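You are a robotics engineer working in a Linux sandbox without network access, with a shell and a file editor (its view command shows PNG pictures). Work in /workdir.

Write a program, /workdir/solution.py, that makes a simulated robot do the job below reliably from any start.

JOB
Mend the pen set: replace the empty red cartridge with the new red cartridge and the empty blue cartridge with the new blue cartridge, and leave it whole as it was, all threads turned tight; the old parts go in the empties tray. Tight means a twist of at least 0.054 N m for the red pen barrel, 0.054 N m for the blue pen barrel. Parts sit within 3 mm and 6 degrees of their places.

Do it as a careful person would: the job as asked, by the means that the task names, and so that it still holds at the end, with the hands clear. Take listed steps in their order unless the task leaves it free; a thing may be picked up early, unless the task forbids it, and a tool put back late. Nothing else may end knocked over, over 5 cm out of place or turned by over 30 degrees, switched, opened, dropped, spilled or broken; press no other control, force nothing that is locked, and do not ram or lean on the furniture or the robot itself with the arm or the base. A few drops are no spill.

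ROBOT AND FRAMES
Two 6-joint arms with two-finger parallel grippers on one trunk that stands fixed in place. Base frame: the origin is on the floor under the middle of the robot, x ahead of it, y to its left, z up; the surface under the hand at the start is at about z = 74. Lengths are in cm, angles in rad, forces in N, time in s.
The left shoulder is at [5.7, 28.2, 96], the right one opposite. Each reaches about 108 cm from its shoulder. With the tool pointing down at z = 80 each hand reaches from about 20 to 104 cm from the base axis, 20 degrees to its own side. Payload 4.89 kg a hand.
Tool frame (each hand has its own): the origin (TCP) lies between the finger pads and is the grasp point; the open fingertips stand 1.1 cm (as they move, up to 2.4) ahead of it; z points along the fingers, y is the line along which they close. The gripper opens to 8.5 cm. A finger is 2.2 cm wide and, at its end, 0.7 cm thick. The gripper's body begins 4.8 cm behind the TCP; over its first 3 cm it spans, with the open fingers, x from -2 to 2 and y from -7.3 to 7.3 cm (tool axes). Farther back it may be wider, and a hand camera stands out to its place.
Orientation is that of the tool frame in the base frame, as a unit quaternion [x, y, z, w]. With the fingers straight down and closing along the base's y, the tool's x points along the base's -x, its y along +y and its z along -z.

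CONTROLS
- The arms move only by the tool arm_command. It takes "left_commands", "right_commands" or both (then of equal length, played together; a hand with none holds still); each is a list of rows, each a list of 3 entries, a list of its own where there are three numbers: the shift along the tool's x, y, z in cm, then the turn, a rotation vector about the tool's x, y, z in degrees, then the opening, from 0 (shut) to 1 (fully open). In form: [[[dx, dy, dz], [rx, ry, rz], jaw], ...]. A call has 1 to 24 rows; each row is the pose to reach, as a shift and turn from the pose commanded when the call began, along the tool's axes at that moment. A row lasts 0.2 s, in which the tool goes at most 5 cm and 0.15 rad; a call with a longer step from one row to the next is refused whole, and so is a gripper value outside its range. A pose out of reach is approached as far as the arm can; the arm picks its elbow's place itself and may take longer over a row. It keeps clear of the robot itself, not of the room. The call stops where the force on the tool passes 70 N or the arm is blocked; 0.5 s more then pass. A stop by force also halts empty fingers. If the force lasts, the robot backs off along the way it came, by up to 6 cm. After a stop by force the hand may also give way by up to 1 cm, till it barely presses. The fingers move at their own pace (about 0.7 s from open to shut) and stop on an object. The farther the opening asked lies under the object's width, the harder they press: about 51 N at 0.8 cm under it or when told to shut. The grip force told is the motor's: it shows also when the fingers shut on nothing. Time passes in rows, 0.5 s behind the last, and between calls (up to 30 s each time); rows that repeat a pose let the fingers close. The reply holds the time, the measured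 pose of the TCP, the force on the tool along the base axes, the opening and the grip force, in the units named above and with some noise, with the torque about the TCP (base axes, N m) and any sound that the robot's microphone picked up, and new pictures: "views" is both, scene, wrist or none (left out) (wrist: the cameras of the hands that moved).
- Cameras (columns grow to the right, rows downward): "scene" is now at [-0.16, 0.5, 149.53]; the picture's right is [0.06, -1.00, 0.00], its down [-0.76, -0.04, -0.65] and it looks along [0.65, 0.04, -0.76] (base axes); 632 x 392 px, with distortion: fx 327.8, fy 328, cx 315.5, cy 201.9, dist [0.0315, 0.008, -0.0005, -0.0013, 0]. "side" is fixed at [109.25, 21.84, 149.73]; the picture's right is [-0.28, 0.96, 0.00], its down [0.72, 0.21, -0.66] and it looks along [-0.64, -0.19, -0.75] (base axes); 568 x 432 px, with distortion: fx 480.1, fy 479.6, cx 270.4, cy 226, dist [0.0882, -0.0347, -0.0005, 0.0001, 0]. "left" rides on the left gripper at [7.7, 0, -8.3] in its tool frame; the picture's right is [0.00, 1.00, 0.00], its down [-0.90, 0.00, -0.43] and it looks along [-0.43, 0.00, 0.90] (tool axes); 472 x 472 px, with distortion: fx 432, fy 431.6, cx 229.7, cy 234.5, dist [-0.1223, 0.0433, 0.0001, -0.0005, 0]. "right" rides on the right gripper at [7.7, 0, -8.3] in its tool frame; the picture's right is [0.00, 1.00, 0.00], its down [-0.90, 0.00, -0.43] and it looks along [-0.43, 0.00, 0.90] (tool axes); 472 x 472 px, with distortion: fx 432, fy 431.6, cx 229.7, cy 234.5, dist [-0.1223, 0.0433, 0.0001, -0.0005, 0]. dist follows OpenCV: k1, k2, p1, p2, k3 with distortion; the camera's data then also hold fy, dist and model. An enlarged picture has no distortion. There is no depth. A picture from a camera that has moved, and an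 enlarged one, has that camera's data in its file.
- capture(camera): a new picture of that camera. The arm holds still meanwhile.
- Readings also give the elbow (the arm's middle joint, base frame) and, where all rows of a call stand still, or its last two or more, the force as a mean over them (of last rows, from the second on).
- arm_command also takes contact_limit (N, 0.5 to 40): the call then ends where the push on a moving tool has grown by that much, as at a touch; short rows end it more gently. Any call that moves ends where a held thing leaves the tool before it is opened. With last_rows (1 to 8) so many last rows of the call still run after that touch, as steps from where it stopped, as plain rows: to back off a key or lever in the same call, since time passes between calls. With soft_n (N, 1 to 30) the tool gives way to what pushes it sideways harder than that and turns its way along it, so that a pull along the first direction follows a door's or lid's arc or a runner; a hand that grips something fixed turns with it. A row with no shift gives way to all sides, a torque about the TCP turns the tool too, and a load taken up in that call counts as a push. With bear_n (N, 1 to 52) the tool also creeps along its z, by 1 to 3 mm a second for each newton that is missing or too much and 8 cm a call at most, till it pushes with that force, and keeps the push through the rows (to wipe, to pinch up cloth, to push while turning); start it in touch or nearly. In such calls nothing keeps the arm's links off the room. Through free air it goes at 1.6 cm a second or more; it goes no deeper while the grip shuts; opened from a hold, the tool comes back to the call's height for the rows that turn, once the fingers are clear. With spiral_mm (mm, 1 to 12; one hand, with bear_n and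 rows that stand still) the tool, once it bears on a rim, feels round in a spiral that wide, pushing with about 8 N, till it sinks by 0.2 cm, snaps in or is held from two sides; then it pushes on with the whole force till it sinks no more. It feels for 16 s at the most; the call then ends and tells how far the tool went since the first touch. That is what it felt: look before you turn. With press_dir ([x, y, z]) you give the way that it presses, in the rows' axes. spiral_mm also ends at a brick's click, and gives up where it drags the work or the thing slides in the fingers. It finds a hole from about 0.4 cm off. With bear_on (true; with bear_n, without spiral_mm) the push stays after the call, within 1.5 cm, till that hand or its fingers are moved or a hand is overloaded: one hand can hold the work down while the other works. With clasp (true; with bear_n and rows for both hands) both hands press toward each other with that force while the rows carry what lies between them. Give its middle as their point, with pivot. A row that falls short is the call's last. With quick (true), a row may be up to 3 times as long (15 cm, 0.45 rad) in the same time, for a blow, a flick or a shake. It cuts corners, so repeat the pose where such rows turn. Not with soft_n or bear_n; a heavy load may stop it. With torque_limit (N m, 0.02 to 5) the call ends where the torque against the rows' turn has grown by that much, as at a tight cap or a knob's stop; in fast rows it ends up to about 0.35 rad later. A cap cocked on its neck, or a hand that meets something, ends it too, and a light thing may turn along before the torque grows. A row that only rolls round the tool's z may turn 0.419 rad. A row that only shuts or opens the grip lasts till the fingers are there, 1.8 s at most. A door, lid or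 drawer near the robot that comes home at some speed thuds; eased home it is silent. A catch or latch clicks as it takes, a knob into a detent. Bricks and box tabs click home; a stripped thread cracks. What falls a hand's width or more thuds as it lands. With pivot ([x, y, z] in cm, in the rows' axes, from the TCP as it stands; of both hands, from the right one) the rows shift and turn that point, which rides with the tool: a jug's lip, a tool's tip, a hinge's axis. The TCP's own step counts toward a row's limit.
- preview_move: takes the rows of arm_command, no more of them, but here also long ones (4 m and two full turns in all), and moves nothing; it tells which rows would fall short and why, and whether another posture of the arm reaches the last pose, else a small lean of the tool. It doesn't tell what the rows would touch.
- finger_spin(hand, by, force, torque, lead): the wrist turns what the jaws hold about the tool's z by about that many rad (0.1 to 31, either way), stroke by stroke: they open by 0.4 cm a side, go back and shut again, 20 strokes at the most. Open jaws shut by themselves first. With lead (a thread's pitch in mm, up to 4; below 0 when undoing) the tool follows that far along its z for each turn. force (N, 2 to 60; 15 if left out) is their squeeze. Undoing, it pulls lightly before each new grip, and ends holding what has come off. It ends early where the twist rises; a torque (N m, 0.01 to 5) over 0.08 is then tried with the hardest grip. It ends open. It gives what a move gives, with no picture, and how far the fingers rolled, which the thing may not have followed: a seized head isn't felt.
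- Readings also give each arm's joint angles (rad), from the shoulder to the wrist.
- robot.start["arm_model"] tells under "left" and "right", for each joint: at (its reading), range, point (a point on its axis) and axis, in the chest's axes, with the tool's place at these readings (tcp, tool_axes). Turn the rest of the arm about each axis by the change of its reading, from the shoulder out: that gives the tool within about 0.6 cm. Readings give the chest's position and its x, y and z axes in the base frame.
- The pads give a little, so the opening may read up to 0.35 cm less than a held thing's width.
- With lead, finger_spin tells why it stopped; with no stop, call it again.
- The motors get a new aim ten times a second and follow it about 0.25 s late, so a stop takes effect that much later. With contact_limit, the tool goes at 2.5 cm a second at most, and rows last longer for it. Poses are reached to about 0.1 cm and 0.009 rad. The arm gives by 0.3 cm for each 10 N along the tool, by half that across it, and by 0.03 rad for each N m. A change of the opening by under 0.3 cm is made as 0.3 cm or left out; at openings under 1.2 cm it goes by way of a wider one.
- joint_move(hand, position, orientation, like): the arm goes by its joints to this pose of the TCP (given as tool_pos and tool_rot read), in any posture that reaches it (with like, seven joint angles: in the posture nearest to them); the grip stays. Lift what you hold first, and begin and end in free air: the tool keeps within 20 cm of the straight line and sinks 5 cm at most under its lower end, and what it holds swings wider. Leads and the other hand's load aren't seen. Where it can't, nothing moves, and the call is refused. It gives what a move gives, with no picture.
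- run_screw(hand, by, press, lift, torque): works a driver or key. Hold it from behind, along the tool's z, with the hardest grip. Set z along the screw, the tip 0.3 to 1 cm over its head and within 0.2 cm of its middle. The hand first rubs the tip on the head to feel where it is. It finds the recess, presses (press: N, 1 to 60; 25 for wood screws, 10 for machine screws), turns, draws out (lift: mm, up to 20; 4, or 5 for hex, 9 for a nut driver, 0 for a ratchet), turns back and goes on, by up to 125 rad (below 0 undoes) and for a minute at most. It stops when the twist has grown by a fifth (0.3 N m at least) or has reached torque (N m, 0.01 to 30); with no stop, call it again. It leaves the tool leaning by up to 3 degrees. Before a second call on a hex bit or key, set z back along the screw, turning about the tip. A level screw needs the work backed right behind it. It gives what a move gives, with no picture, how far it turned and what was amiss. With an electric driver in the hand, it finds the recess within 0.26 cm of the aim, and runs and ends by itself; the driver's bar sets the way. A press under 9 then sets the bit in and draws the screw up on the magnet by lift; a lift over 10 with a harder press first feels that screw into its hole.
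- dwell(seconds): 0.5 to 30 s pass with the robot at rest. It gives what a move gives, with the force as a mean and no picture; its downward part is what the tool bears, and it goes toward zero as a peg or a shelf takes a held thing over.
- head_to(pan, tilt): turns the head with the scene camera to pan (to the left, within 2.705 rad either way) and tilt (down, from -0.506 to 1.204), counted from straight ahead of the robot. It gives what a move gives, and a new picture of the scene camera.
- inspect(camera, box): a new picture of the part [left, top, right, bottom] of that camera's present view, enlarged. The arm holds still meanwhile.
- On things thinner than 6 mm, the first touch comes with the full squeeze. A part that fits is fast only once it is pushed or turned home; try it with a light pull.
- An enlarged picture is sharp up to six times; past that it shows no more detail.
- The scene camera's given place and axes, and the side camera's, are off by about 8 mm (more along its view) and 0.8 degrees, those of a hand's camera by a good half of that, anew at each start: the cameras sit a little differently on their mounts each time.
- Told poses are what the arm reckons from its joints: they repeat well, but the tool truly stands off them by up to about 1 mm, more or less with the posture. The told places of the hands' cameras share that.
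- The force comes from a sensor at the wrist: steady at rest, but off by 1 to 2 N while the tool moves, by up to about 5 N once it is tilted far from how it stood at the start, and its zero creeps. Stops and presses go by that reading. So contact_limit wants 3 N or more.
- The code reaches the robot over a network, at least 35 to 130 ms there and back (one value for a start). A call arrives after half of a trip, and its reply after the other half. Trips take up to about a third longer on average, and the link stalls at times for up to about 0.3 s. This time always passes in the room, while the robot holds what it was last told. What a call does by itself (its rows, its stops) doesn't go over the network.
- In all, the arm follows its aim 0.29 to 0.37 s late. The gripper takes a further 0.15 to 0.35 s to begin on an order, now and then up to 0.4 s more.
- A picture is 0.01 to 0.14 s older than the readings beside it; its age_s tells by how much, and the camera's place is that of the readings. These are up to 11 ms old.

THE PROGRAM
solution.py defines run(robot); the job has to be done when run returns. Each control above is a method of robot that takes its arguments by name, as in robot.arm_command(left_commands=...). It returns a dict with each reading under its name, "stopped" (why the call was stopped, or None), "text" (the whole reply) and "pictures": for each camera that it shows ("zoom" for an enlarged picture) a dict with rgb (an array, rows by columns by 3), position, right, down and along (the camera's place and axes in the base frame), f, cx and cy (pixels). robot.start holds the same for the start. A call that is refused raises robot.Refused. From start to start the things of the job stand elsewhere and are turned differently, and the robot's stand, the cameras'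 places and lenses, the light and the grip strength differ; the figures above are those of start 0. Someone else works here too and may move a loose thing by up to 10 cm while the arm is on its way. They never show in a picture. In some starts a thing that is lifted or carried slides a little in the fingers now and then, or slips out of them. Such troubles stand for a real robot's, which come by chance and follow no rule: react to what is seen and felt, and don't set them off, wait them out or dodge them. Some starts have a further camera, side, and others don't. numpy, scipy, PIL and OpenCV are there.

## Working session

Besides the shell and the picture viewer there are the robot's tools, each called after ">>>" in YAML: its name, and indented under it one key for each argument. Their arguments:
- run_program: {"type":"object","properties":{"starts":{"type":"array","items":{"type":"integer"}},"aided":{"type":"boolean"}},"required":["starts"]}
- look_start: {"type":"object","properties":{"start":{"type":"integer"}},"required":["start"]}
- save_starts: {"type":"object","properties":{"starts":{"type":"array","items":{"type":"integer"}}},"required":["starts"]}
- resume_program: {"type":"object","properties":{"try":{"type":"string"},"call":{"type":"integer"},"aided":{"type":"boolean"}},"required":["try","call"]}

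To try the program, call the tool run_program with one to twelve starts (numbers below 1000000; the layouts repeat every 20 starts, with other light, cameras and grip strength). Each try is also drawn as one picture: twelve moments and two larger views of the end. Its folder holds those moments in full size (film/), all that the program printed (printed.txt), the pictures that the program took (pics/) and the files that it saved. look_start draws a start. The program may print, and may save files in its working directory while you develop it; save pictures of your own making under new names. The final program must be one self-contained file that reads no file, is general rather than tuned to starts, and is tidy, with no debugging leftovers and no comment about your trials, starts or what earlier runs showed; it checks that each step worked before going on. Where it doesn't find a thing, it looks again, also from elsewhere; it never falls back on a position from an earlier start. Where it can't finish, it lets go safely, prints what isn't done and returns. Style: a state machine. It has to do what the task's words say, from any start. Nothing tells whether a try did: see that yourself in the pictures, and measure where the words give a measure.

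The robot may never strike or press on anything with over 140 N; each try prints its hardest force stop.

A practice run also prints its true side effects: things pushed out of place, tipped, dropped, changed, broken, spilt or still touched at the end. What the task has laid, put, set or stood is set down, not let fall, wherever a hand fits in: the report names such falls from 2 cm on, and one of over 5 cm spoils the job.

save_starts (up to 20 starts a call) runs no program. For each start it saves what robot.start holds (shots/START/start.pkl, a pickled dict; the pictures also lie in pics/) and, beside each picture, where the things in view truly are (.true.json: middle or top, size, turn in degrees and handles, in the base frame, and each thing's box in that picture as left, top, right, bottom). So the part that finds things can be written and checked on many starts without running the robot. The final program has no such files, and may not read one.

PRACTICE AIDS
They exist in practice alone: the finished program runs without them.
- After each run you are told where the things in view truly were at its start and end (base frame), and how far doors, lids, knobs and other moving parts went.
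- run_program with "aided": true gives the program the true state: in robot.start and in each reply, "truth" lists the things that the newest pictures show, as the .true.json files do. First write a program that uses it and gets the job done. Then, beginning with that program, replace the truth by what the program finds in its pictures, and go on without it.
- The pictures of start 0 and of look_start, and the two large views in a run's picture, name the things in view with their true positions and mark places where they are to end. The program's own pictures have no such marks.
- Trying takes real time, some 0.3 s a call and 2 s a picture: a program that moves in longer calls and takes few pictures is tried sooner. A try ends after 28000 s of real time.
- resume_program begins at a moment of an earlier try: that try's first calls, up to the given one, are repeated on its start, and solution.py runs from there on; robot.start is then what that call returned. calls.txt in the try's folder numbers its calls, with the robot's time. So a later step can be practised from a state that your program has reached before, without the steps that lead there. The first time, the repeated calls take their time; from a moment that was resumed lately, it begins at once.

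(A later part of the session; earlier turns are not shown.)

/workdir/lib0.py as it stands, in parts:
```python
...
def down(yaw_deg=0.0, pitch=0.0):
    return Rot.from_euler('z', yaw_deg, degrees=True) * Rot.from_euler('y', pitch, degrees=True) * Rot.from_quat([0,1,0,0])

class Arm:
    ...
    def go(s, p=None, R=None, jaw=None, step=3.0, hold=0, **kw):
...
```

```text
truly, at the start (base frame, cm): pen stand middle [71.9, -9.0, 77.3], turned -104.0 degrees; red nib section middle [72.9, -4.9, 79.3], turned -104.0 degrees; red cartridge middle [66.7, -32.8, 77.1], turned -91.0 degrees; red pen barrel middle [72.9, -4.9, 84.2], turned -104.0 degrees; blue nib section middle [70.9, -13.1, 79.3], turned -104.0 degrees; blue cartridge middle [71.3, -24.9, 77.1], turned -91.0 degrees; blue pen barrel middle [70.9, -13.1, 84.2], turned -104.0 degrees; empties tray top [65.3, 11.7, 75.2], turned -91.0 degrees; black cartridge middle [66.8, -28.8, 77.1], turned -91.0 degrees; green cartridge middle [66.9, -24.8, 77.1], turned -91.0 degrees; cartridge holder middle [69.0, -28.9, 75.6], turned -91.0 degrees; empties tray middle [65.3, 11.7, 76.0], turned -91.0 degrees; teal work mat middle [68.4, -8.4, 74.4], turned -91.0 degrees; barrel rest middle [75.3, 11.5, 76.2], turned -91.0 degrees
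truly, at the end (base frame, cm): pen stand middle [71.9, -9.0, 77.3], turned -104.0 degrees; red nib section middle [72.9, -4.9, 79.3], turned -104.0 degrees; red cartridge middle [66.7, -32.8, 77.1], turned -92.0 degrees; red pen barrel middle [72.9, -4.9, 84.2], turned -104.0 degrees; blue nib section middle [70.9, -13.1, 79.3], turned -104.0 degrees; blue cartridge middle [71.3, -24.9, 77.1], turned -91.0 degrees; blue pen barrel middle [70.9, -13.1, 84.2], turned -104.0 degrees; empties tray top [65.3, 11.7, 75.2], turned -91.0 degrees; green cartridge middle [66.8, -24.8, 77.1], turned -91.0 degrees; black cartridge middle [66.8, -28.8, 77.1], turned -92.0 degrees; cartridge holder middle [69.0, -28.9, 75.6], turned -91.0 degrees; teal work mat middle [68.4, -8.4, 74.4], turned -91.0 degrees; empties tray middle [65.3, 11.7, 76.0], turned -91.0 degrees; barrel rest middle [75.3, 11.5, 76.2], turned -91.0 degrees; tester pen leaflet middle [95.6, -7.8, 87.3], turned -93.0 degrees
 cartridge lift 19.6 [ 0.05  0.02 -2.43] 0 0.7  
MOVED carry t 21.6 red cartridge [66.7, -32.8, 85.6] -91.0 -> [57.7, -16.8, 85.6] -91.0
red cartridge carry 21.6 [ 0.   -0.03 -2.37] 0 0.7  
MOVED back t 23.7 red cartridge [57.7, -16.8, 85.6] -91.0 -> [66.7, -32.9, 82.6] -91.0
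red cartridge back 23.7 [-0.04  0.01 -2.35] 0 0.7  
MOVED down t 26.6 red cartridge [66.7, -32.9, 82.6] -91.0 -> [66.7, -32.8, 77.1] -91.0
red cartridge down 26.6 [ 0.04  0.05 -2.4 ] 0 0.7  
blue cartridge grip 34.2 [-0.01  0.04 -2.42] 0 0.7  
MOVED lift t 35.5 blue cartridge [71.3, -24.9, 77.1] -91.0 -> [71.3, -24.9, 85.6] -91.0
blue cartridge lift 35.5 [ 0.    0.04 -2.44] 0 0.7  
MOVED carry t 37.6 blue cartridge [71.3, -24.9, 85.6] -91.0 -> [62.3, -8.9, 85.6] -91.0
blue cartridge carry 37.6 [-0.03  0.   -2.38] 0 0.7  
MOVED back t 39.7 blue cartridge [62.3, -8.9, 85.6] -91.0 -> [71.3, -25.0, 82.5] -91.0
blue cartridge back 39.7 [-0.04 -0.02 -2.48] 0 0.7  
MOVED down t 42.5 blue cartridge [71.3, -25.0, 82.5] -91.0 -> [71.3, -24.9, 77.1] -91.0
blue cartridge down 42.5 [-0.06  0.04 -2.43] 0 0.7  
black cartridge grip 49.8 [ 0.02 -0.01 -2.33] 0 0.7  
MOVED lift t 51.0 black cartridge [66.8, -28.8, 77.1] -91.0 -> [66.8, -28.8, 85.6] -91.0
black cartridge lift 51.0 [ 0.01  0.01 -2.39] 0 0.7  
MOVED carry t 53.1 black cartridge [66.8, -28.8, 85.6] -91.0 -> [57.8, -12.8, 85.7] -91.0
black cartridge carry 53.1 [ 0.03  0.   -2.29] 0 0.7  
MOVED back t 55.2 black cartridge [57.8, -12.8, 85.7] -91.0 -> [66.8, -28.9, 82.6] -91.0
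black cartridge back 55.2 [-0.02 -0.06 -2.37] 0 0.7  
MOVED down t 58.1 black cartridge [66.8, -28.9, 82.6] -91.0 -> [66.8, -28.8, 77.1] -91.0
black cartridge down 58.1 [-0.01  0.05 -2.36] 0 0.7  
green cartridge grip 65.1 [-0.06  0.   -2.39] 0 0.7  
MOVED lift t 66.4 green cartridge [66.9, -24.8, 77.1] -91.0 -> [66.8, -24.8, 85.6] -91.0
green cartridge lift 66.4 [-0.11  0.03 -2.38] 0 0.7  
MOVED carry t 68.5 green cartridge [66.8, -24.8, 85.6] -91.0 -> [57.9, -8.8, 85.6] -91.0
green cartridge carry 68.5 [-0.03  0.02 -2.4 ] 0 0.7  
MOVED back t 70.5 green cartridge [57.9, -8.8, 85.6] -91.0 -> [66.8, -24.9, 82.6] -91.0
green cartridge back 70.5 [-0.1  -0.04 -2.38] 0 0.7  
MOVED down t 73.8 green cartridge [66.8, -24.9, 82.6] -91.0 -> [66.8, -24.8, 77.1] -91.0
green cartridge down 73.8 [-0.08  0.01 -2.39] 0 0.7 stopped in row 2 (right hand): the force on the tool changed by as much as was asked; the commanded pose now lies on the row's line, as far along as the tool got

start 6: the program ran to its end; ended at 78 s after 48 calls; force stops 0; side effects: none; picture: runs/013_start6/film.png
truly, at the start (base frame, cm): pen stand middle [65.8, 4.5, 77.3], turned -110.0 degrees; red nib section middle [67.3, 8.5, 79.3], turned -110.0 degrees; red cartridge middle [66.0, -22.0, 77.1], turned -92.0 degrees; red pen barrel middle [67.3, 8.5, 84.2], turned -110.0 degrees; blue nib section middle [64.4, 0.6, 79.3], turned -110.0 degrees; blue cartridge middle [70.6, -14.2, 77.1], turned -92.0 degrees; blue pen barrel middle [64.4, 0.6, 84.2], turned -110.0 degrees; empties tray top [65.2, 22.5, 75.2], turned -92.0 degrees; green cartridge middle [66.2, -14.0, 77.1], turned -92.0 degrees; black cartridge middle [66.1, -18.0, 77.1], turned -92.0 degrees; empties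 tray middle [65.2, 22.5, 76.0], turned -92.0 degrees; cartridge holder middle [68.3, -18.1, 75.6], turned -92.0 degrees; barrel rest middle [75.2, 22.2, 76.2], turned -92.0 degrees; teal work mat middle [68.0, 2.4, 74.4], turned -92.0 degrees
truly, at the end (base frame, cm): pen stand middle [64.7, 7.3, 77.3], turned -122.0 degrees; red nib section middle [66.9, 10.9, 79.3], turned -122.0 degrees; red cartridge middle [65.9, -22.0, 77.1], turned -92.0 degrees; red pen barrel middle [66.9, 10.9, 84.2], turned -122.0 degrees; blue nib section middle [62.5, 3.7, 79.3], turned -122.0 degrees; blue cartridge middle [70.6, -14.2, 77.1], turned -92.0 degrees; blue pen barrel middle [62.5, 3.7, 84.2], turned -122.0 degrees; empties tray top [65.2, 22.6, 75.2], turned -92.0 degrees; black cartridge middle [66.1, -18.0, 77.1], turned -92.0 degrees; green cartridge middle [66.3, -14.0, 77.1], turned -92.0 degrees; cartridge holder middle [68.3, -18.1, 75.6], turned -92.0 degrees; teal work mat middle [68.0, 2.4, 74.4], turned -92.0 degrees; empties tray middle [65.2, 22.6, 76.0], turned -92.0 degrees; barrel rest middle [75.2, 22.2, 76.2], turned -92.0 degrees; tester pen leaflet middle [94.8, 4.4, 87.3], turned -89.0 degrees
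  0.02 -2.39] 0 0.72 stopped in row 2 (right hand): the force on the tool changed by as much as was asked; the commanded pose now lies on the row's line, as far along as the tool got 
blue cartridge grip 35.0 [-0.02 -0.02 -2.39] 0 0.72  
MOVED lift t 36.3 blue cartridge [70.6, -14.2, 77.1] -92.0 -> [70.6, -14.2, 85.7] -92.0
blue cartridge lift 36.3 [-0.03  0.   -2.34] 0 0.72  
MOVED carry t 38.4 pen stand [65.8, 4.5, 77.3] -110.0 -> [64.7, 7.3, 77.3] -121.0
MOVED carry t 38.4 red nib section [67.3, 8.5, 79.3] -110.0 -> [66.9, 10.9, 79.3] -121.0
MOVED carry t 38.4 red pen barrel [67.3, 8.5, 84.2] -110.0 -> [66.9, 10.9, 84.2] -121.0
MOVED carry t 38.4 blue nib section [64.4, 0.6, 79.3] -110.0 -> [62.5, 3.7, 79.3] -121.0
MOVED carry t 38.4 blue cartridge [70.6, -14.2, 85.7] -92.0 -> [61.6, 1.6, 85.6] -92.0
MOVED carry t 38.4 blue pen barrel [64.4, 0.6, 84.2] -110.0 -> [62.6, 3.8, 84.2] -121.0
blue cartridge carry 38.4 [ 0.01  0.02 -2.38] 0 0.72  
MOVED back t 40.5 blue cartridge [61.6, 1.6, 85.6] -92.0 -> [70.6, -14.2, 82.6] -92.0
blue cartridge back 40.5 [ 0.02  0.01 -2.4 ] 0 0.72  
MOVED down t 43.5 blue cartridge [70.6, -14.2, 82.6] -92.0 -> [70.6, -14.2, 77.1] -92.0
blue cartridge down 43.5 [-0.04  0.01 -2.39] 0 0.72  
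green cartridge grip 50.8 [ 0.02  0.   -2.44] 0 0.72  
MOVED lift t 52.2 green cartridge [66.2, -14.0, 77.1] -92.0 -> [66.2, -14.0, 85.5] -92.0
green cartridge lift 52.2 [ 0.05  0.02 -2.47] 0 0.72  
MOVED carry t 54.3 green cartridge [66.2, -14.0, 85.5] -92.0 -> [57.2, 2.0, 85.5] -92.0
green cartridge carry 54.3 [ 0.01 -0.04 -2.4 ] 0 0.72  
MOVED back t 56.4 green cartridge [57.2, 2.0, 85.5] -92.0 -> [66.3, -14.0, 82.6] -92.0
green cartridge back 56.4 [ 0.08  0.01 -2.41] 0 0.72  
MOVED down t 59.4 green cartridge [66.3, -14.0, 82.6] -92.0 -> [66.3, -14.0, 77.1] -92.0
green cartridge down 59.4 [ 0.07  0.01 -2.43] 0 0.72  
black cartridge grip 66.9 [ 0.    0.02 -2.43] 0 0.72  
MOVED lift t 68.3 black cartridge [66.1, -18.0, 77.1] -92.0 -> [66.1, -18.0, 85.6] -92.0
black cartridge lift 68.3 [-0.01 -0.02 -2.39] 0 0.72  
MOVED carry t 70.4 black cartridge [66.1, -18.0, 85.6] -92.0 -> [57.1, -2.0, 85.5] -92.0
black cartridge carry 70.4 [ 0.05 -0.01 -2.44] 0 0.72  
MOVED back t 72.5 black cartridge [57.1, -2.0, 85.5] -92.0 -> [66.1, -18.0, 82.6] -92.0
black cartridge back 72.5 [ 0.   -0.03 -2.42] 0 0.72  
MOVED down t 75.5 black cartridge [66.1, -18.0, 82.6] -92.0 -> [66.1, -18.0, 77.1] -92.0
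black cartridge down 75.5 [-0.01 -0.01 -2.42] 0 0.72

start 7: the program ran to its end; ended at 71 s after 46 calls; force stops 0; side effects: none; picture: runs/013_start7/film.png
truly, at the start (base frame, cm): pen stand middle [71.9, 0.6, 77.3], turned -92.0 degrees; red nib section middle [72.0, 4.8, 79.3], turned -92.0 degrees; red cartridge middle [66.9, -21.1, 77.1], turned -89.0 degrees; red pen barrel middle [72.0, 4.8, 84.2], turned -92.0 degrees; blue nib section middle [71.7, -3.6, 79.3], turned -92.0 degrees; blue cartridge middle [71.2, -13.0, 77.1], turned -89.0 degrees; blue pen barrel middle [71.7, -3.6, 84.2], turned -92.0 degrees; empties tray top [63.9, 23.4, 75.2], turned -89.0 degrees; empties tray middle [63.9, 23.4, 76.0], turned -89.0 degrees; barrel rest middle [73.9, 23.5, 76.2], turned -89.0 degrees; mounting board middle [70.0, -63.0, 90.1], turned -90.0 degrees; black cartridge middle [66.8, -17.1, 77.1], turned -89.0 degrees; cartridge holder middle [69.0, -17.0, 75.6], turned -89.0 degrees; teal work mat middle [67.7, 3.4, 74.4], turned -89.0 degrees; green cartridge middle [66.8, -13.1, 77.1], turned -89.0 degrees; glue tin middle [90.0, -63.0, 90.9], turned 180.0 degrees
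truly, at the end (base frame, cm): pen stand middle [71.9, 0.6, 77.3], turned -92.0 degrees; red nib section middle [72.0, 4.8, 79.3], turned -92.0 degrees; red cartridge middle [66.9, -21.1, 77.1], turned -77.0 degrees; red pen barrel middle [72.0, 4.8, 84.2], turned -92.0 degrees; blue nib section middle [71.7, -3.6, 79.3], turned -92.0 degrees; blue cartridge middle [71.2, -13.0, 77.1], turned -89.0 degrees; blue pen barrel middle [71.7, -3.6, 84.2], turned -92.0 degrees; empties tray top [63.9, 23.4, 75.2], turned -89.0 degrees; green cartridge middle [66.7, -13.1, 77.1], turned -89.0 degrees; black cartridge middle [66.8, -17.1, 77.1], turned -89.0 degrees; cartridge holder middle [69.0, -17.0, 75.6], turned -89.0 degrees; teal work mat middle [67.7, 3.4, 74.4], turned -89.0 degrees; empties tray middle [63.9, 23.4, 76.0], turned -89.0 degrees; barrel rest middle [73.9, 23.5, 76.2], turned -89.0 degrees; tester pen leaflet middle [93.8, 3.4, 87.3], turned -89.0 degrees
', 'blue nib section', 'blue cartridge', 'blue pen barrel', 'empties tray', 'barrel rest', 'mounting board', 'black cartridge', 'cartridge holder', 'teal work mat', 'green cartridge', 'glue tin']
red cartridge grip 17.8 [ 0.02 -0.01 -2.38] 0 0.7  
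MOVED lift t 19.1 red cartridge [66.9, -21.1, 77.1] -89.0 -> [66.9, -21.1, 78.9] -77.0
red cartridge lift 19.1 [-0.01  0.   -9.13] 1 0.43  
MOVED carry t 19.8 red cartridge [66.9, -21.1, 78.9] -77.0 -> [66.9, -21.1, 77.1] -77.0
red cartridge carry 19.8 [  0.96  -1.73 -10.91] 0 0.0 stopped in row 1 (right hand): the held thing left the tool; the commanded pose is now the measured one 
blue cartridge grip 28.1 [ 0.03 -0.04 -2.39] 0 0.7  
MOVED lift t 29.4 blue cartridge [71.2, -13.0, 77.1] -89.0 -> [71.1, -13.0, 85.6] -89.0
blue cartridge lift 29.4 [-0.08 -0.04 -2.42] 0 0.7  
MOVED carry t 31.5 blue cartridge [71.1, -13.0, 85.6] -89.0 -> [62.2, 3.0, 85.7] -89.0
blue cartridge carry 31.5 [ 0.01 -0.05 -2.34] 0 0.7  
MOVED back t 33.7 blue cartridge [62.2, 3.0, 85.7] -89.0 -> [71.2, -13.0, 82.7] -89.0
blue cartridge back 33.7 [ 0.02 -0.04 -2.34] 0 0.7  
MOVED down t 36.6 blue cartridge [71.2, -13.0, 82.7] -89.0 -> [71.2, -13.0, 77.2] -89.0
blue cartridge down 36.6 [-0.02 -0.01 -2.35] 0 0.7  
black cartridge grip 44.3 [-0.02 -0.02 -2.39] 0 0.7  
MOVED lift t 45.6 black cartridge [66.8, -17.1, 77.1] -89.0 -> [66.8, -17.1, 85.7] -89.0
black cartridge lift 45.6 [ 0.03 -0.02 -2.35] 0 0.7  
MOVED carry t 47.7 black cartridge [66.8, -17.1, 85.7] -89.0 -> [57.8, -1.1, 85.7] -89.0
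black cartridge carry 47.7 [ 0.03 -0.03 -2.34] 0 0.7  
MOVED back t 49.8 black cartridge [57.8, -1.1, 85.7] -89.0 -> [66.8, -17.1, 82.7] -89.0
black cartridge back 49.8 [ 0.    0.03 -2.35] 0 0.7  
MOVED down t 52.8 black cartridge [66.8, -17.1, 82.7] -89.0 -> [66.8, -17.1, 77.1] -89.0
black cartridge down 52.8 [ 0.02 -0.05 -2.45] 0 0.7  
green cartridge grip 60.3 [-0.02 -0.02 -2.44] 0 0.7  
MOVED lift t 61.6 green cartridge [66.8, -13.1, 77.1] -89.0 -> [66.7, -13.1, 85.6] -89.0
green cartridge lift 61.6 [-0.08 -0.03 -2.46] 0 0.7  
MOVED carry t 63.7 green cartridge [66.7, -13.1, 85.6] -89.0 -> [57.7, 3.0, 85.6] -89.0
green cartridge carry 63.7 [-0.06  0.05 -2.46] 0 0.7  
MOVED back t 65.8 green cartridge [57.7, 3.0, 85.6] -89.0 -> [66.7, -13.1, 82.6] -89.0
green cartridge back 65.8 [-0.07 -0.04 -2.41] 0 0.7  
MOVED down t 68.7 green cartridge [66.7, -13.1, 82.6] -89.0 -> [66.7, -13.1, 77.1] -89.0
green cartridge down 68.7 [-0.12 -0.03 -2.46] 0 0.7

start 8: the program ran to its end; ended at 75 s after 48 calls; force stops 0; side effects: none; picture: runs/013_start8/film.png
truly, at the start (base frame, cm): pen stand middle [68.8, 11.1, 77.3], turned -90.0 degrees; red nib section middle [68.8, 15.3, 79.3], turned -90.0 degrees; red cartridge middle [62.7, -16.6, 77.1], turned -89.0 degrees; red pen barrel middle [68.8, 15.3, 84.2], turned -90.0 degrees; blue nib section middle [68.8, 6.9, 79.3], turned -90.0 degrees; blue cartridge middle [67.0, -8.5, 77.1], turned -89.0 degrees; blue pen barrel middle [68.8, 6.9, 84.2], turned -90.0 degrees; empties tray top [56.7, 6.7, 75.2], turned -166.0 degrees; black cartridge middle [62.6, -12.6, 77.1], turned -89.0 degrees; barrel rest middle [69.8, 28.0, 76.2], turned -89.0 degrees; green cartridge middle [62.6, -8.6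, 77.1], turned -89.0 degrees; cartridge holder middle [64.8, -12.5, 75.6], turned -89.0 degrees; mounting board middle [65.0, -58.0, 90.1], turned -90.0 degrees; tester pen leaflet middle [90.3, 12.9, 87.3], turned -89.0 degrees; teal work mat middle [63.6, 8.0, 74.4], turned -89.0 degrees; empties tray middle [56.7, 6.7, 76.0], turned -166.0 degrees
truly, at the end (base frame, cm): pen stand middle [68.8, 11.1, 77.3], turned -90.0 degrees; red nib section middle [68.8, 15.3, 79.3], turned -90.0 degrees; red cartridge middle [62.7, -16.6, 77.1], turned -89.0 degrees; red pen barrel middle [68.8, 15.3, 84.2], turned -90.0 degrees; blue nib section middle [68.8, 6.9, 79.3], turned -90.0 degrees; blue cartridge middle [67.0, -8.5, 77.1], turned -89.0 degrees; blue pen barrel middle [68.8, 6.9, 84.2], turned -90.0 degrees; empties tray top [56.7, 6.7, 75.2], turned -166.0 degrees; green cartridge middle [62.5, -8.6, 77.1], turned -89.0 degrees; black cartridge middle [62.6, -12.6, 77.1], turned -89.0 degrees; cartridge holder middle [64.8, -12.6, 75.6], turned -89.0 degrees; empties tray middle [56.7, 6.7, 76.0], turned -166.0 degrees; teal work mat middle [63.6, 8.0, 74.4], turned -89.0 degrees; barrel rest middle [69.8, 28.0, 76.2], turned -89.0 degrees; tester pen leaflet middle [90.3, 12.9, 87.3], turned -89.0 degrees
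at', 'empties tray']
red cartridge grip 17.2 [ 0.01  0.03 -2.39] 0 0.71  
MOVED lift t 18.5 red cartridge [62.7, -16.6, 77.1] -89.0 -> [62.7, -16.6, 85.6] -89.0
red cartridge lift 18.5 [ 0.01  0.05 -2.37] 0 0.71  
MOVED carry t 20.5 red cartridge [62.7, -16.6, 85.6] -89.0 -> [53.7, -0.6, 85.6] -89.0
red cartridge carry 20.5 [-0.04 -0.05 -2.38] 0 0.71  
MOVED back t 22.6 red cartridge [53.7, -0.6, 85.6] -89.0 -> [62.7, -16.6, 82.6] -89.0
red cartridge back 22.6 [-0.03  0.04 -2.39] 0 0.71  
MOVED down t 25.4 red cartridge [62.7, -16.6, 82.6] -89.0 -> [62.7, -16.6, 77.1] -89.0
red cartridge down 25.4 [ 0.01  0.03 -2.38] 0 0.71  
blue cartridge grip 33.3 [-0.02 -0.03 -2.37] 0 0.71  
MOVED lift t 34.6 blue cartridge [67.0, -8.5, 77.1] -89.0 -> [66.9, -8.5, 85.6] -89.0
blue cartridge lift 34.6 [-0.1  -0.01 -2.36] 0 0.71  
MOVED carry t 36.6 blue cartridge [66.9, -8.5, 85.6] -89.0 -> [58.0, 7.5, 85.6] -89.0
blue cartridge carry 36.6 [-0.04  0.01 -2.36] 0 0.71  
MOVED back t 38.7 blue cartridge [58.0, 7.5, 85.6] -89.0 -> [67.0, -8.5, 82.7] -89.0
blue cartridge back 38.7 [-0.07  0.   -2.34] 0 0.71  
MOVED down t 41.5 blue cartridge [67.0, -8.5, 82.7] -89.0 -> [67.0, -8.5, 77.1] -89.0
blue cartridge down 41.5 [-0.05  0.02 -2.42] 0 0.71  
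black cartridge grip 49.0 [-0.04  0.03 -2.4 ] 0 0.71  
MOVED lift t 50.3 black cartridge [62.6, -12.6, 77.1] -89.0 -> [62.6, -12.6, 85.6] -89.0
black cartridge lift 50.3 [ 0.02  0.05 -2.42] 0 0.71  
MOVED carry t 52.3 black cartridge [62.6, -12.6, 85.6] -89.0 -> [53.7, 3.4, 85.6] -89.0
black cartridge carry 52.3 [ 0.06 -0.01 -2.39] 0 0.71  
MOVED back t 54.4 black cartridge [53.7, 3.4, 85.6] -89.0 -> [62.7, -12.6, 82.6] -89.0
black cartridge back 54.4 [ 0.07  0.04 -2.4 ] 0 0.71  
MOVED down t 57.2 black cartridge [62.7, -12.6, 82.6] -89.0 -> [62.6, -12.6, 77.2] -89.0
black cartridge down 57.2 [-0.02  0.02 -2.33] 0 0.71  
green cartridge grip 64.5 [-0.03 -0.02 -2.38] 0 0.71  
MOVED lift t 65.8 green cartridge [62.6, -8.6, 77.1] -89.0 -> [62.5, -8.6, 85.6] -89.0
green cartridge lift 65.8 [-0.1   0.02 -2.4 ] 0 0.71  
MOVED carry t 67.8 green cartridge [62.5, -8.6, 85.6] -89.0 -> [53.5, 7.5, 85.6] -89.0
green cartridge carry 67.8 [-0.13  0.04 -2.4 ] 0 0.71  
MOVED back t 69.9 green cartridge [53.5, 7.5, 85.6] -89.0 -> [62.5, -8.6, 82.6] -89.0
green cartridge back 69.9 [-0.1   0.04 -2.41] 0 0.71  
MOVED down t 72.7 green cartridge [62.5, -8.6, 82.6] -89.0 -> [62.5, -8.6, 77.1] -89.0
green cartridge down 72.7 [-0.1   0.03 -2.39] 0 0.71

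start 9: the program ran to its end; ended at 80 s after 48 calls; force stops 0; side effects: none; picture: runs/013_start9/film.png
truly, at the start (base frame, cm): pen stand middle [70.4, -3.1, 77.3], turned -144.0 degrees; red nib section middle [73.8, -0.6, 79.3], turned -144.0 degrees; red cartridge middle [70.5, -24.5, 77.1], turned -92.0 degrees; red pen barrel middle [73.8, -0.6, 84.2], turned -144.0 degrees; blue nib section middle [67.0, -5.6, 79.3], turned -144.0 degrees; blue cartridge middle [75.2, -16.6, 77.1], turned -92.0 degrees; blue pen barrel middle [67.0, -5.6, 84.2], turned -144.0 degrees; empties tray top [69.4, 20.1, 75.2], turned -92.0 degrees; empties tray middle [69.4, 20.1, 76.0], turned -92.0 degrees; black cartridge middle [70.7, -20.5, 77.1], turned -92.0 degrees; green cartridge middle [70.8, -16.5, 77.1], turned -92.0 degrees; barrel rest middle [79.4, 19.8, 76.2], turned -92.0 degrees; teal work mat middle [72.4, 0.0, 74.4], turned -92.0 degrees; cartridge holder middle [72.9, -20.5, 75.6], turned -92.0 degrees
truly, at the end (base frame, cm): pen stand middle [71.2, -3.7, 77.3], turned -149.0 degrees; red nib section middle [74.8, -1.5, 79.3], turned -149.0 degrees; red cartridge middle [70.6, -24.8, 77.1], turned -91.0 degrees; red pen barrel middle [74.8, -1.5, 84.2], turned -149.0 degrees; blue nib section middle [67.6, -5.8, 79.3], turned -149.0 degrees; blue cartridge middle [75.7, -11.6, 75.2], turned -19.0 degrees; blue pen barrel middle [67.6, -5.8, 84.2], turned -149.0 degrees; empties tray top [69.4, 20.1, 75.2], turned -92.0 degrees; green cartridge middle [70.7, -16.8, 77.1], turned -92.0 degrees; black cartridge middle [70.6, -20.8, 77.1], turned -92.0 degrees; cartridge holder middle [72.8, -20.8, 75.6], turned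 -91.0 degrees; teal work mat middle [72.4, 0.0, 74.4], turned -92.0 degrees; empties tray middle [69.4, 20.1, 76.0], turned -92.0 degrees; barrel rest middle [79.4, 19.8, 76.2], turned -92.0 degrees; tester pen leaflet middle [100.2, 13.7, 87.3], turned -91.0 degrees
 48.1 blue cartridge [75.3, -16.5, 80.0] -91.0 -> [75.7, -11.6, 75.2] -19.0
MOVED grip t 52.0 pen stand [75.8, -11.3, 79.6] -149.0 -> [75.1, -10.2, 79.8] -149.0
MOVED grip t 52.0 red nib section [80.4, -10.8, 79.1] -149.0 -> [79.8, -9.8, 79.8] -149.0
MOVED grip t 52.0 red cartridge [70.6, -24.5, 77.1] -92.0 -> [70.6, -24.7, 77.1] -91.0
MOVED grip t 52.0 red pen barrel [82.8, -14.9, 77.8] -149.0 -> [82.3, -14.0, 79.8] -149.0
MOVED grip t 52.0 blue nib section [73.2, -15.1, 79.1] -149.0 -> [72.6, -14.1, 79.8] -149.0
MOVED grip t 52.0 blue pen barrel [75.7, -19.2, 77.8] -149.0 -> [75.1, -18.4, 79.8] -149.0
MOVED grip t 52.0 black cartridge [70.6, -20.5, 77.1] -92.0 -> [70.6, -20.7, 77.1] -92.0
MOVED grip t 52.0 cartridge holder [72.8, -20.5, 75.6] -92.0 -> [72.8, -20.7, 75.6] -91.0
black cartridge grip 52.0 [ 0.09 -0.06 -2.41] 0 0.72  
MOVED lift t 53.4 black cartridge [70.6, -20.7, 77.1] -92.0 -> [70.7, -20.7, 85.6] -92.0
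black cartridge lift 53.4 [ 0.2  -0.06 -2.42] 0 0.72  
MOVED carry t 55.6 pen stand [75.1, -10.2, 79.8] -149.0 -> [71.2, -3.7, 77.3] -149.0
MOVED carry t 55.6 red nib section [79.8, -9.8, 79.8] -149.0 -> [74.8, -1.5, 79.3] -149.0
MOVED carry t 55.6 red pen barrel [82.3, -14.0, 79.8] -149.0 -> [74.8, -1.5, 84.2] -149.0
MOVED carry t 55.6 blue nib section [72.6, -14.1, 79.8] -149.0 -> [67.6, -5.8, 79.3] -149.0
MOVED carry t 55.6 blue pen barrel [75.1, -18.4, 79.8] -149.0 -> [67.6, -5.8, 84.2] -149.0
MOVED carry t 55.6 black cartridge [70.7, -20.7, 85.6] -92.0 -> [61.6, -4.6, 85.6] -92.0
black cartridge carry 55.6 [ 0.12  0.   -2.4 ] 0 0.72  
MOVED back t 57.7 black cartridge [61.6, -4.6, 85.6] -92.0 -> [70.7, -20.6, 82.6] -92.0
black cartridge back 57.7 [ 0.2   0.02 -2.44] 0 0.72  
MOVED down t 60.7 black cartridge [70.7, -20.6, 82.6] -92.0 -> [70.6, -20.6, 77.1] -92.0
black cartridge down 60.7 [ 0.1  -0.01 -2.44] 0 0.72  
green cartridge grip 68.7 [ 0.09  0.02 -2.45] 0 0.72  
MOVED lift t 70.0 green cartridge [70.7, -16.7, 77.1] -92.0 -> [70.7, -16.8, 85.6] -92.0
green cartridge lift 70.0 [ 0.14 -0.07 -2.39] 0 0.72  
MOVED carry t 72.2 green cartridge [70.7, -16.8, 85.6] -92.0 -> [61.7, -0.7, 85.6] -92.0
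green cartridge carry 72.2 [ 0.16 -0.04 -2.4 ] 0 0.72  
MOVED back t 74.4 green cartridge [61.7, -0.7, 85.6] -92.0 -> [70.8, -16.8, 82.6] -92.0
green cartridge back 74.4 [ 0.15 -0.02 -2.43] 0 0.72  
MOVED down t 77.3 green cartridge [70.8, -16.8, 82.6] -92.0 -> [70.7, -16.8, 77.1] -92.0
green cartridge down 77.3 [ 0.11 -0.07 -2.4 ] 0 0.72

start 10: the program ran to its end; ended at 77 s after 48 calls; force stops 0; side effects: none; picture: runs/013_start10/film.png
truly, at the start (base frame, cm): pen stand middle [66.2, -13.1, 77.3], turned -102.0 degrees; red nib section middle [67.1, -9.0, 79.3], turned -102.0 degrees; red cartridge middle [61.1, -38.2, 77.1], turned -91.0 degrees; red pen barrel middle [67.1, -9.0, 84.2], turned -102.0 degrees; blue nib section middle [65.3, -17.2, 79.3], turned -102.0 degrees; blue cartridge middle [65.7, -30.3, 77.1], turned -91.0 degrees; blue pen barrel middle [65.3, -17.2, 84.2], turned -102.0 degrees; empties tray top [59.8, 6.3, 75.2], turned -91.0 degrees; empties tray middle [59.8, 6.3, 76.0], turned -91.0 degrees; black cartridge middle [61.2, -34.2, 77.1], turned -91.0 degrees; green cartridge middle [61.3, -30.2, 77.1], turned -91.0 degrees; cartridge holder middle [63.4, -34.3, 75.6], turned -91.0 degrees; barrel rest middle [69.8, 6.1, 76.2], turned -91.0 degrees; mounting board middle [65.0, -78.0, 90.1], turned -90.0 degrees; teal work mat middle [62.9, -13.7, 74.4], turned -91.0 degrees
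truly, at the end (base frame, cm): pen stand middle [66.2, -13.1, 77.3], turned -102.0 degrees; red nib section middle [67.1, -9.0, 79.3], turned -102.0 degrees; red cartridge middle [61.1, -38.2, 77.1], turned -91.0 degrees; red pen barrel middle [67.1, -9.0, 84.2], turned -102.0 degrees; blue nib section middle [65.3, -17.2, 79.3], turned -102.0 degrees; blue cartridge middle [65.7, -30.2, 77.1], turned -92.0 degrees; blue pen barrel middle [65.3, -17.2, 84.2], turned -102.0 degrees; empties tray top [59.8, 6.3, 75.2], turned -91.0 degrees; green cartridge middle [61.3, -30.2, 77.1], turned -92.0 degrees; black cartridge middle [61.2, -34.2, 77.1], turned -91.0 degrees; cartridge holder middle [63.4, -34.2, 75.6], turned -91.0 degrees; teal work mat middle [62.9, -13.7, 74.4], turned -91.0 degrees; empties tray middle [59.8, 6.3, 76.0], turned -91.0 degrees; barrel rest middle [69.8, 6.1, 76.2], turned -91.0 degrees; tester pen leaflet middle [90.2, -8.0, 87.3], turned -93.0 degrees
artridge grip 17.3 [ 0.07 -0.01 -2.42] 0 0.73  
MOVED lift t 18.6 red cartridge [61.1, -38.2, 77.1] -91.0 -> [61.1, -38.2, 85.6] -91.0
red cartridge lift 18.6 [ 0.06 -0.02 -2.4 ] 0 0.73  
MOVED carry t 20.7 red cartridge [61.1, -38.2, 85.6] -91.0 -> [52.1, -22.2, 85.6] -91.0
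red cartridge carry 20.7 [ 0.01 -0.02 -2.39] 0 0.73  
MOVED back t 22.8 red cartridge [52.1, -22.2, 85.6] -91.0 -> [61.1, -38.2, 82.6] -91.0
red cartridge back 22.8 [ 0.04 -0.02 -2.41] 0 0.73  
MOVED down t 25.7 red cartridge [61.1, -38.2, 82.6] -91.0 -> [61.1, -38.2, 77.1] -91.0
red cartridge down 25.7 [ 0.04 -0.01 -2.4 ] 0 0.73  
blue cartridge grip 33.6 [ 0.01  0.06 -2.39] 0 0.73  
MOVED lift t 34.9 blue cartridge [65.7, -30.2, 77.1] -91.0 -> [65.7, -30.3, 85.6] -91.0
blue cartridge lift 34.9 [ 0.01 -0.05 -2.41] 0 0.73  
MOVED carry t 37.0 blue cartridge [65.7, -30.3, 85.6] -91.0 -> [56.7, -14.3, 85.6] -91.0
blue cartridge carry 37.0 [ 0.03 -0.02 -2.41] 0 0.73  
MOVED back t 39.1 blue cartridge [56.7, -14.3, 85.6] -91.0 -> [65.7, -30.3, 82.6] -91.0
blue cartridge back 39.1 [ 0.05 -0.03 -2.37] 0 0.73  
MOVED down t 42.1 blue cartridge [65.7, -30.3, 82.6] -91.0 -> [65.7, -30.2, 77.1] -92.0
blue cartridge down 42.1 [ 0.02  0.04 -2.42] 0 0.73  
black cartridge grip 49.6 [ 0.   -0.01 -2.41] 0 0.73  
MOVED lift t 51.1 black cartridge [61.2, -34.2, 77.1] -91.0 -> [61.1, -34.2, 85.6] -91.0
black cartridge lift 51.1 [-0.03 -0.02 -2.38] 0 0.73  
MOVED carry t 53.2 black cartridge [61.1, -34.2, 85.6] -91.0 -> [52.1, -18.2, 85.6] -91.0
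black cartridge carry 53.2 [-0.04  0.01 -2.4 ] 0 0.73  
MOVED back t 55.3 black cartridge [52.1, -18.2, 85.6] -91.0 -> [61.2, -34.2, 82.6] -91.0
black cartridge back 55.3 [ 0.04 -0.03 -2.37] 0 0.73  
MOVED down t 58.2 black cartridge [61.2, -34.2, 82.6] -91.0 -> [61.2, -34.2, 77.1] -91.0
black cartridge down 58.2 [ 0.03 -0.03 -2.4 ] 0 0.73  
green cartridge grip 65.7 [ 0.1  -0.03 -2.34] 0 0.73  
MOVED lift t 67.0 green cartridge [61.3, -30.2, 77.1] -91.0 -> [61.3, -30.2, 85.6] -91.0
green cartridge lift 67.0 [ 0.05 -0.05 -2.37] 0 0.73  
MOVED carry t 69.1 green cartridge [61.3, -30.2, 85.6] -91.0 -> [52.3, -14.1, 85.6] -91.0
green cartridge carry 69.1 [ 0.02  0.05 -2.36] 0 0.73  
MOVED back t 71.3 green cartridge [52.3, -14.1, 85.6] -91.0 -> [61.4, -30.2, 82.7] -91.0
green cartridge back 71.3 [ 0.09  0.01 -2.29] 0 0.73  
MOVED down t 74.2 green cartridge [61.4, -30.2, 82.7] -91.0 -> [61.3, -30.2, 77.1] -91.0
green cartridge down 74.2 [ 0.05  0.01 -2.37] 0 0.73

start 11: the program ran to its end; ended at 78 s after 48 calls; force stops 0; side effects: none; picture: runs/013_start11/film.png
truly, at the start (base frame, cm): pen stand middle [63.8, 8.6, 77.3], turned -79.0 degrees; red nib section middle [63.0, 12.7, 79.3], turned -79.0 degrees; red cartridge middle [65.7, -18.4, 77.1], turned -90.0 degrees; red pen barrel middle [63.0, 12.7, 84.2], turned -79.0 degrees; blue nib section middle [64.6, 4.5, 79.3], turned -79.0 degrees; blue cartridge middle [70.1, -10.4, 77.1], turned -90.0 degrees; blue pen barrel middle [64.6, 4.5, 84.2], turned -79.0 degrees; empties tray top [63.5, 26.1, 75.2], turned -90.0 degrees; empties tray middle [63.5, 26.1, 76.0], turned -90.0 degrees; black cartridge middle [65.7, -14.4, 77.1], turned -90.0 degrees; green cartridge middle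 [65.7, -10.4, 77.1], turned -90.0 degrees; barrel rest middle [73.5, 26.1, 76.2], turned -90.0 degrees; cartridge holder middle [67.9, -14.4, 75.6], turned -90.0 degrees; teal work mat middle [66.9, 6.1, 74.4], turned -90.0 degrees
truly, at the end (base frame, cm): pen stand middle [63.8, 8.6, 77.3], turned -79.0 degrees; red nib section middle [63.0, 12.7, 79.3], turned -79.0 degrees; red cartridge middle [65.7, -18.5, 77.1], turned -90.0 degrees; red pen barrel middle [63.0, 12.7, 84.2], turned -79.0 degrees; blue nib section middle [64.6, 4.5, 79.3], turned -79.0 degrees; blue cartridge middle [70.1, -10.4, 77.1], turned -90.0 degrees; blue pen barrel middle [64.6, 4.5, 84.2], turned -79.0 degrees; empties tray top [63.5, 26.1, 75.2], turned -90.0 degrees; green cartridge middle [65.7, -10.5, 77.1], turned -90.0 degrees; black cartridge middle [65.7, -14.5, 77.1], turned -90.0 degrees; cartridge holder middle [67.9, -14.4, 75.6], turned -90.0 degrees; teal work mat middle [66.9, 6.1, 74.4], turned -90.0 degrees; empties tray middle [63.5, 26.1, 76.0], turned -90.0 degrees; barrel rest middle [73.5, 26.1, 76.2], turned -90.0 degrees; tester pen leaflet middle [95.6, 13.6, 87.3], turned -84.0 degrees
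rk mat']
red cartridge grip 18.1 [-0.02  0.01 -2.36] 0 0.72  
MOVED lift t 19.4 red cartridge [65.7, -18.4, 77.1] -90.0 -> [65.7, -18.4, 85.7] -90.0
red cartridge lift 19.4 [ 0.01  0.02 -2.31] 0 0.72  
MOVED carry t 21.5 red cartridge [65.7, -18.4, 85.7] -90.0 -> [56.7, -2.4, 85.6] -90.0
red cartridge carry 21.5 [-0.05  0.01 -2.39] 0 0.72  
MOVED back t 23.7 red cartridge [56.7, -2.4, 85.6] -90.0 -> [65.7, -18.4, 82.6] -90.0
red cartridge back 23.7 [-0.06 -0.03 -2.38] 0 0.72  
MOVED down t 26.6 red cartridge [65.7, -18.4, 82.6] -90.0 -> [65.7, -18.4, 77.1] -90.0
red cartridge down 26.6 [-0.06 -0.03 -2.37] 0 0.72  
blue cartridge grip 34.5 [-0.05  0.03 -2.41] 0 0.72  
MOVED lift t 35.9 blue cartridge [70.1, -10.4, 77.1] -90.0 -> [70.1, -10.5, 85.6] -90.0
blue cartridge lift 35.9 [ 0.   -0.07 -2.36] 0 0.72  
MOVED carry t 38.0 blue cartridge [70.1, -10.5, 85.6] -90.0 -> [61.1, 5.6, 85.6] -90.0
blue cartridge carry 38.0 [-0.01 -0.02 -2.36] 0 0.72  
MOVED back t 40.1 blue cartridge [61.1, 5.6, 85.6] -90.0 -> [70.1, -10.4, 82.6] -90.0
blue cartridge back 40.1 [-0.01  0.02 -2.38] 0 0.72  
MOVED down t 43.0 blue cartridge [70.1, -10.4, 82.6] -90.0 -> [70.1, -10.4, 77.1] -90.0
blue cartridge down 43.0 [-0.06  0.01 -2.4 ] 0 0.72  
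black cartridge grip 50.3 [-0.03  0.01 -2.42] 0 0.72  
MOVED lift t 51.7 black cartridge [65.7, -14.4, 77.1] -90.0 -> [65.7, -14.4, 85.6] -90.0
black cartridge lift 51.7 [-0.03  0.01 -2.42] 0 0.72  
MOVED carry t 53.8 black cartridge [65.7, -14.4, 85.6] -90.0 -> [56.7, 1.6, 85.6] -90.0
black cartridge carry 53.8 [ 0.01  0.   -2.37] 0 0.72  
MOVED back t 55.9 black cartridge [56.7, 1.6, 85.6] -90.0 -> [65.7, -14.5, 82.5] -90.0
black cartridge back 55.9 [ 0.   -0.04 -2.46] 0 0.72  
MOVED down t 58.9 black cartridge [65.7, -14.5, 82.5] -90.0 -> [65.7, -14.5, 77.1] -90.0
black cartridge down 58.9 [-0.02 -0.05 -2.43] 0 0.72  
green cartridge grip 66.6 [-0.05 -0.09 -2.43] 0 0.72  
MOVED lift t 67.9 green cartridge [65.7, -10.5, 77.1] -90.0 -> [65.7, -10.5, 85.5] -90.0
green cartridge lift 67.9 [-0.04 -0.08 -2.47] 0 0.72  
MOVED carry t 70.1 green cartridge [65.7, -10.5, 85.5] -90.0 -> [56.7, 5.6, 85.5] -90.0
green cartridge carry 70.1 [-0.04 -0.03 -2.44] 0 0.72  
MOVED back t 72.2 green cartridge [56.7, 5.6, 85.5] -90.0 -> [65.7, -10.5, 82.6] -90.0
green cartridge back 72.2 [-0.08 -0.08 -2.41] 0 0.72  
MOVED down t 75.1 green cartridge [65.7, -10.5, 82.6] -90.0 -> [65.7, -10.5, 77.1] -90.0
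green cartridge down 75.1 [-0.04 -0.08 -2.41] 0 0.72
```

```bash
cd /workdir
for s in 0 1 2 3 4 5 6 7 8 9 10 11; do echo == $s; grep -E "MOVED (s|L1|L2|L3|R1|R2) " runs/013_start$s/printed.txt | head -5; done; head -12 runs/013_start7/printed.txt | cut -c1-200; sed -n 8,18p runs/013_start7/calls.txt | cut -c1-200; ls runs/013_start7 runs/013_start7/pics | head -40
```

```text
== 0
== 1
== 2
== 3
== 4
== 5
== 6
== 7
== 8
== 9
MOVED R2 t 48.1 blue cartridge [75.3, -16.5, 80.0] -91.0 -> [75.7, -11.6, 75.2] -19.0
== 10
== 11
['pen stand', 'red nib section', 'red cartridge', 'red pen barrel', 'blue nib section', 'blue cartridge', 'blue pen barrel', 'empties tray', 'barrel rest', 'mounting board', 'black cartridge', 'cartri
red cartridge grip 17.8 [ 0.02 -0.01 -2.38] 0 0.7  
MOVED lift t 19.1 red cartridge [66.9, -21.1, 77.1] -89.0 -> [66.9, -21.1, 78.9] -77.0
red cartridge lift 19.1 [-0.01  0.   -9.13] 1 0.43  
MOVED carry t 19.8 red cartridge [66.9, -21.1, 78.9] -77.0 -> [66.9, -21.1, 77.1] -77.0
red cartridge carry 19.8 [  0.96  -1.73 -10.91] 0 0.0 stopped in row 1 (right hand): the held thing left the tool; the commanded pose is now the measured one 
blue cartridge grip 28.1 [ 0.03 -0.04 -2.39] 0 0.7  
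MOVED lift t 29.4 blue cartridge [71.2, -13.0, 77.1] -89.0 -> [71.1, -13.0, 85.6] -89.0
blue cartridge lift 29.4 [-0.08 -0.04 -2.42] 0 0.7  
MOVED carry t 31.5 blue cartridge [71.1, -13.0, 85.6] -89.0 -> [62.2, 3.0, 85.7] -89.0
blue cartridge carry 31.5 [ 0.01 -0.05 -2.34] 0 0.7  
MOVED back t 33.7 blue cartridge [62.2, 3.0, 85.7] -89.0 -> [71.2, -13.0, 82.7] -89.0
8 14.0 s arm_command
9 14.9 s arm_command
10 16.3 s arm_command
11 17.8 s arm_command
12 19.1 s arm_command
13 19.8 s arm_command
14 21.1 s arm_command
15 22.5 s arm_command
16 24.4 s arm_command
17 25.3 s arm_command
18 26.6 s arm_command
runs/013_start7:
calls.txt
film
film.png
pics
printed.txt
solution.py

runs/013_start7/pics:
000_left.json
000_left.png
000_right.json
000_right.png
000_scene.json
000_scene.png
000_side.json
000_side.png
001_scene.json
001_scene.png
002_left.json
002_left.png
002_scene.json
002_scene.png
003_left.json
003_left.png
003_scene.json
003_scene.png
004_left.json
004_left.png
004_scene.json
004_scene.png
007_right.json
007_right.png
007_scene.json
007_scene.png
008_right.json
008_right.png
011_right.json
011_right.png
013_right.json
```

```bash
cd /workdir && cat > exp1.py <<'EOF'

LOG=open('log.txt','w')
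def log(*a): print(*a,file=LOG,flush=True)
def T(r):
    return {t['name']: t for t in r['truth'] if 'centre' in t}
def run(robot):
    known = T(robot.start); held=[None]
    def upd(r, tag):
        for n,t in T(r).items():
            if n in known and np.linalg.norm(np.subtract(t['centre'],known[n]['centre']))>0.4 and n!=held[0]:
                log('MOVED', tag, 't', r.get('t'), n, known[n]['centre'], known[n]['yaw'], '->', t['centre'], t['yaw'])
            known[n]=t
    upd(robot.capture(camera='scene'),'s')
    R=Arm(robot,'right'); L=Arm(robot,'left')
    st=np.array(known['pen stand']['centre']); ho=np.array(known['cartridge holder']['centre'])
    upd(L.go([st[0],st[1],97],down(0),views='both'),'L1')
    for nm in ('red pen barrel','blue pen barrel'):
        b=known[nm]['centre']
        upd(L.go([b[0],b[1],92],down(0),views='wrist'),'L2')
        b=known[nm]['centre']
        L.go([b[0],b[1],92],jaw=0.35,hold=2); L.go([b[0],b[1],85]); L.go(jaw=0); L.go(jaw=0.35); upd(L.go([b[0],b[1],93],views='wrist'),'L3')
    for nm in ('barrel rest','empties tray'):
        b=known[nm]['centre']
        upd(L.go([b[0],b[1],93],views='wrist'),'L4'); b=known[nm]['centre']; L.go([b[0],b[1],93]); upd(L.go([b[0],b[1],82],views='wrist'),'L5'); L.go([b[0],b[1],95])
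    L.go([st[0]-5,st[1]+30,100])
    upd(R.go([ho[0],ho[1],92],down(0),views='both'),'R1')
    for n in ('red cartridge','blue cartridge','green cartridge'):
        c=known[n]['centre']
        upd(R.go([c[0],c[1],85],down(0),jaw=0.25,views='wrist',hold=1),'R2')
        c=known[n]['centre']
        R.go([c[0],c[1],85]); R.go([c[0],c[1],79.5],hold=1); r=R.go(jaw=0,views='wrist'); upd(r,'grip'); held[0]=n
        def rel(r,tag):
            upd(r,tag); t=T(r).get(n)
            if t is None: log(n,tag,'unseen',r['right_grip_width'],r['stopped']); return
            d=np.subtract(t['centre'],r['right_tool_pos'])
            log(n,tag,r['t'],d.round(2),t['tilt'],r['right_grip_width'],r['right_tool_pos'][2],r['stopped'] or '', r.get('heard',''), 'ODD' if np.abs(d-[0,0,-2.4]).max()>0.17 or t['tilt'] else '')
        rel(r,'grip')
        for tag,p,kw in (('lift1',[c[0],c[1],82],{}),('lift2',[c[0],c[1],85],{}),('lift3',[c[0],c[1],94],{}),('carry',[c[0]-9,c[1]+16,94],{}),('back',[c[0],c[1],94],{}),('low',[c[0],c[1],83],{}),('down',[c[0],c[1],79.5],dict(contact_limit=4))):
            if R.last['right_grip_width']>0.55: rel(R.go(p,views='wrist',**kw),tag)
            else:
                robot.dwell(seconds=1); rel(R.go(views='both'),'lost'); break
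        R.go(jaw=0.25); R.go([R.p[0],R.p[1],max(R.p[2],86)]); held[0]=None
    upd(robot.capture(camera='scene'),'end')
EOF
cat lib0.py exp1.py > solution.py
```

```text
(no output)
```

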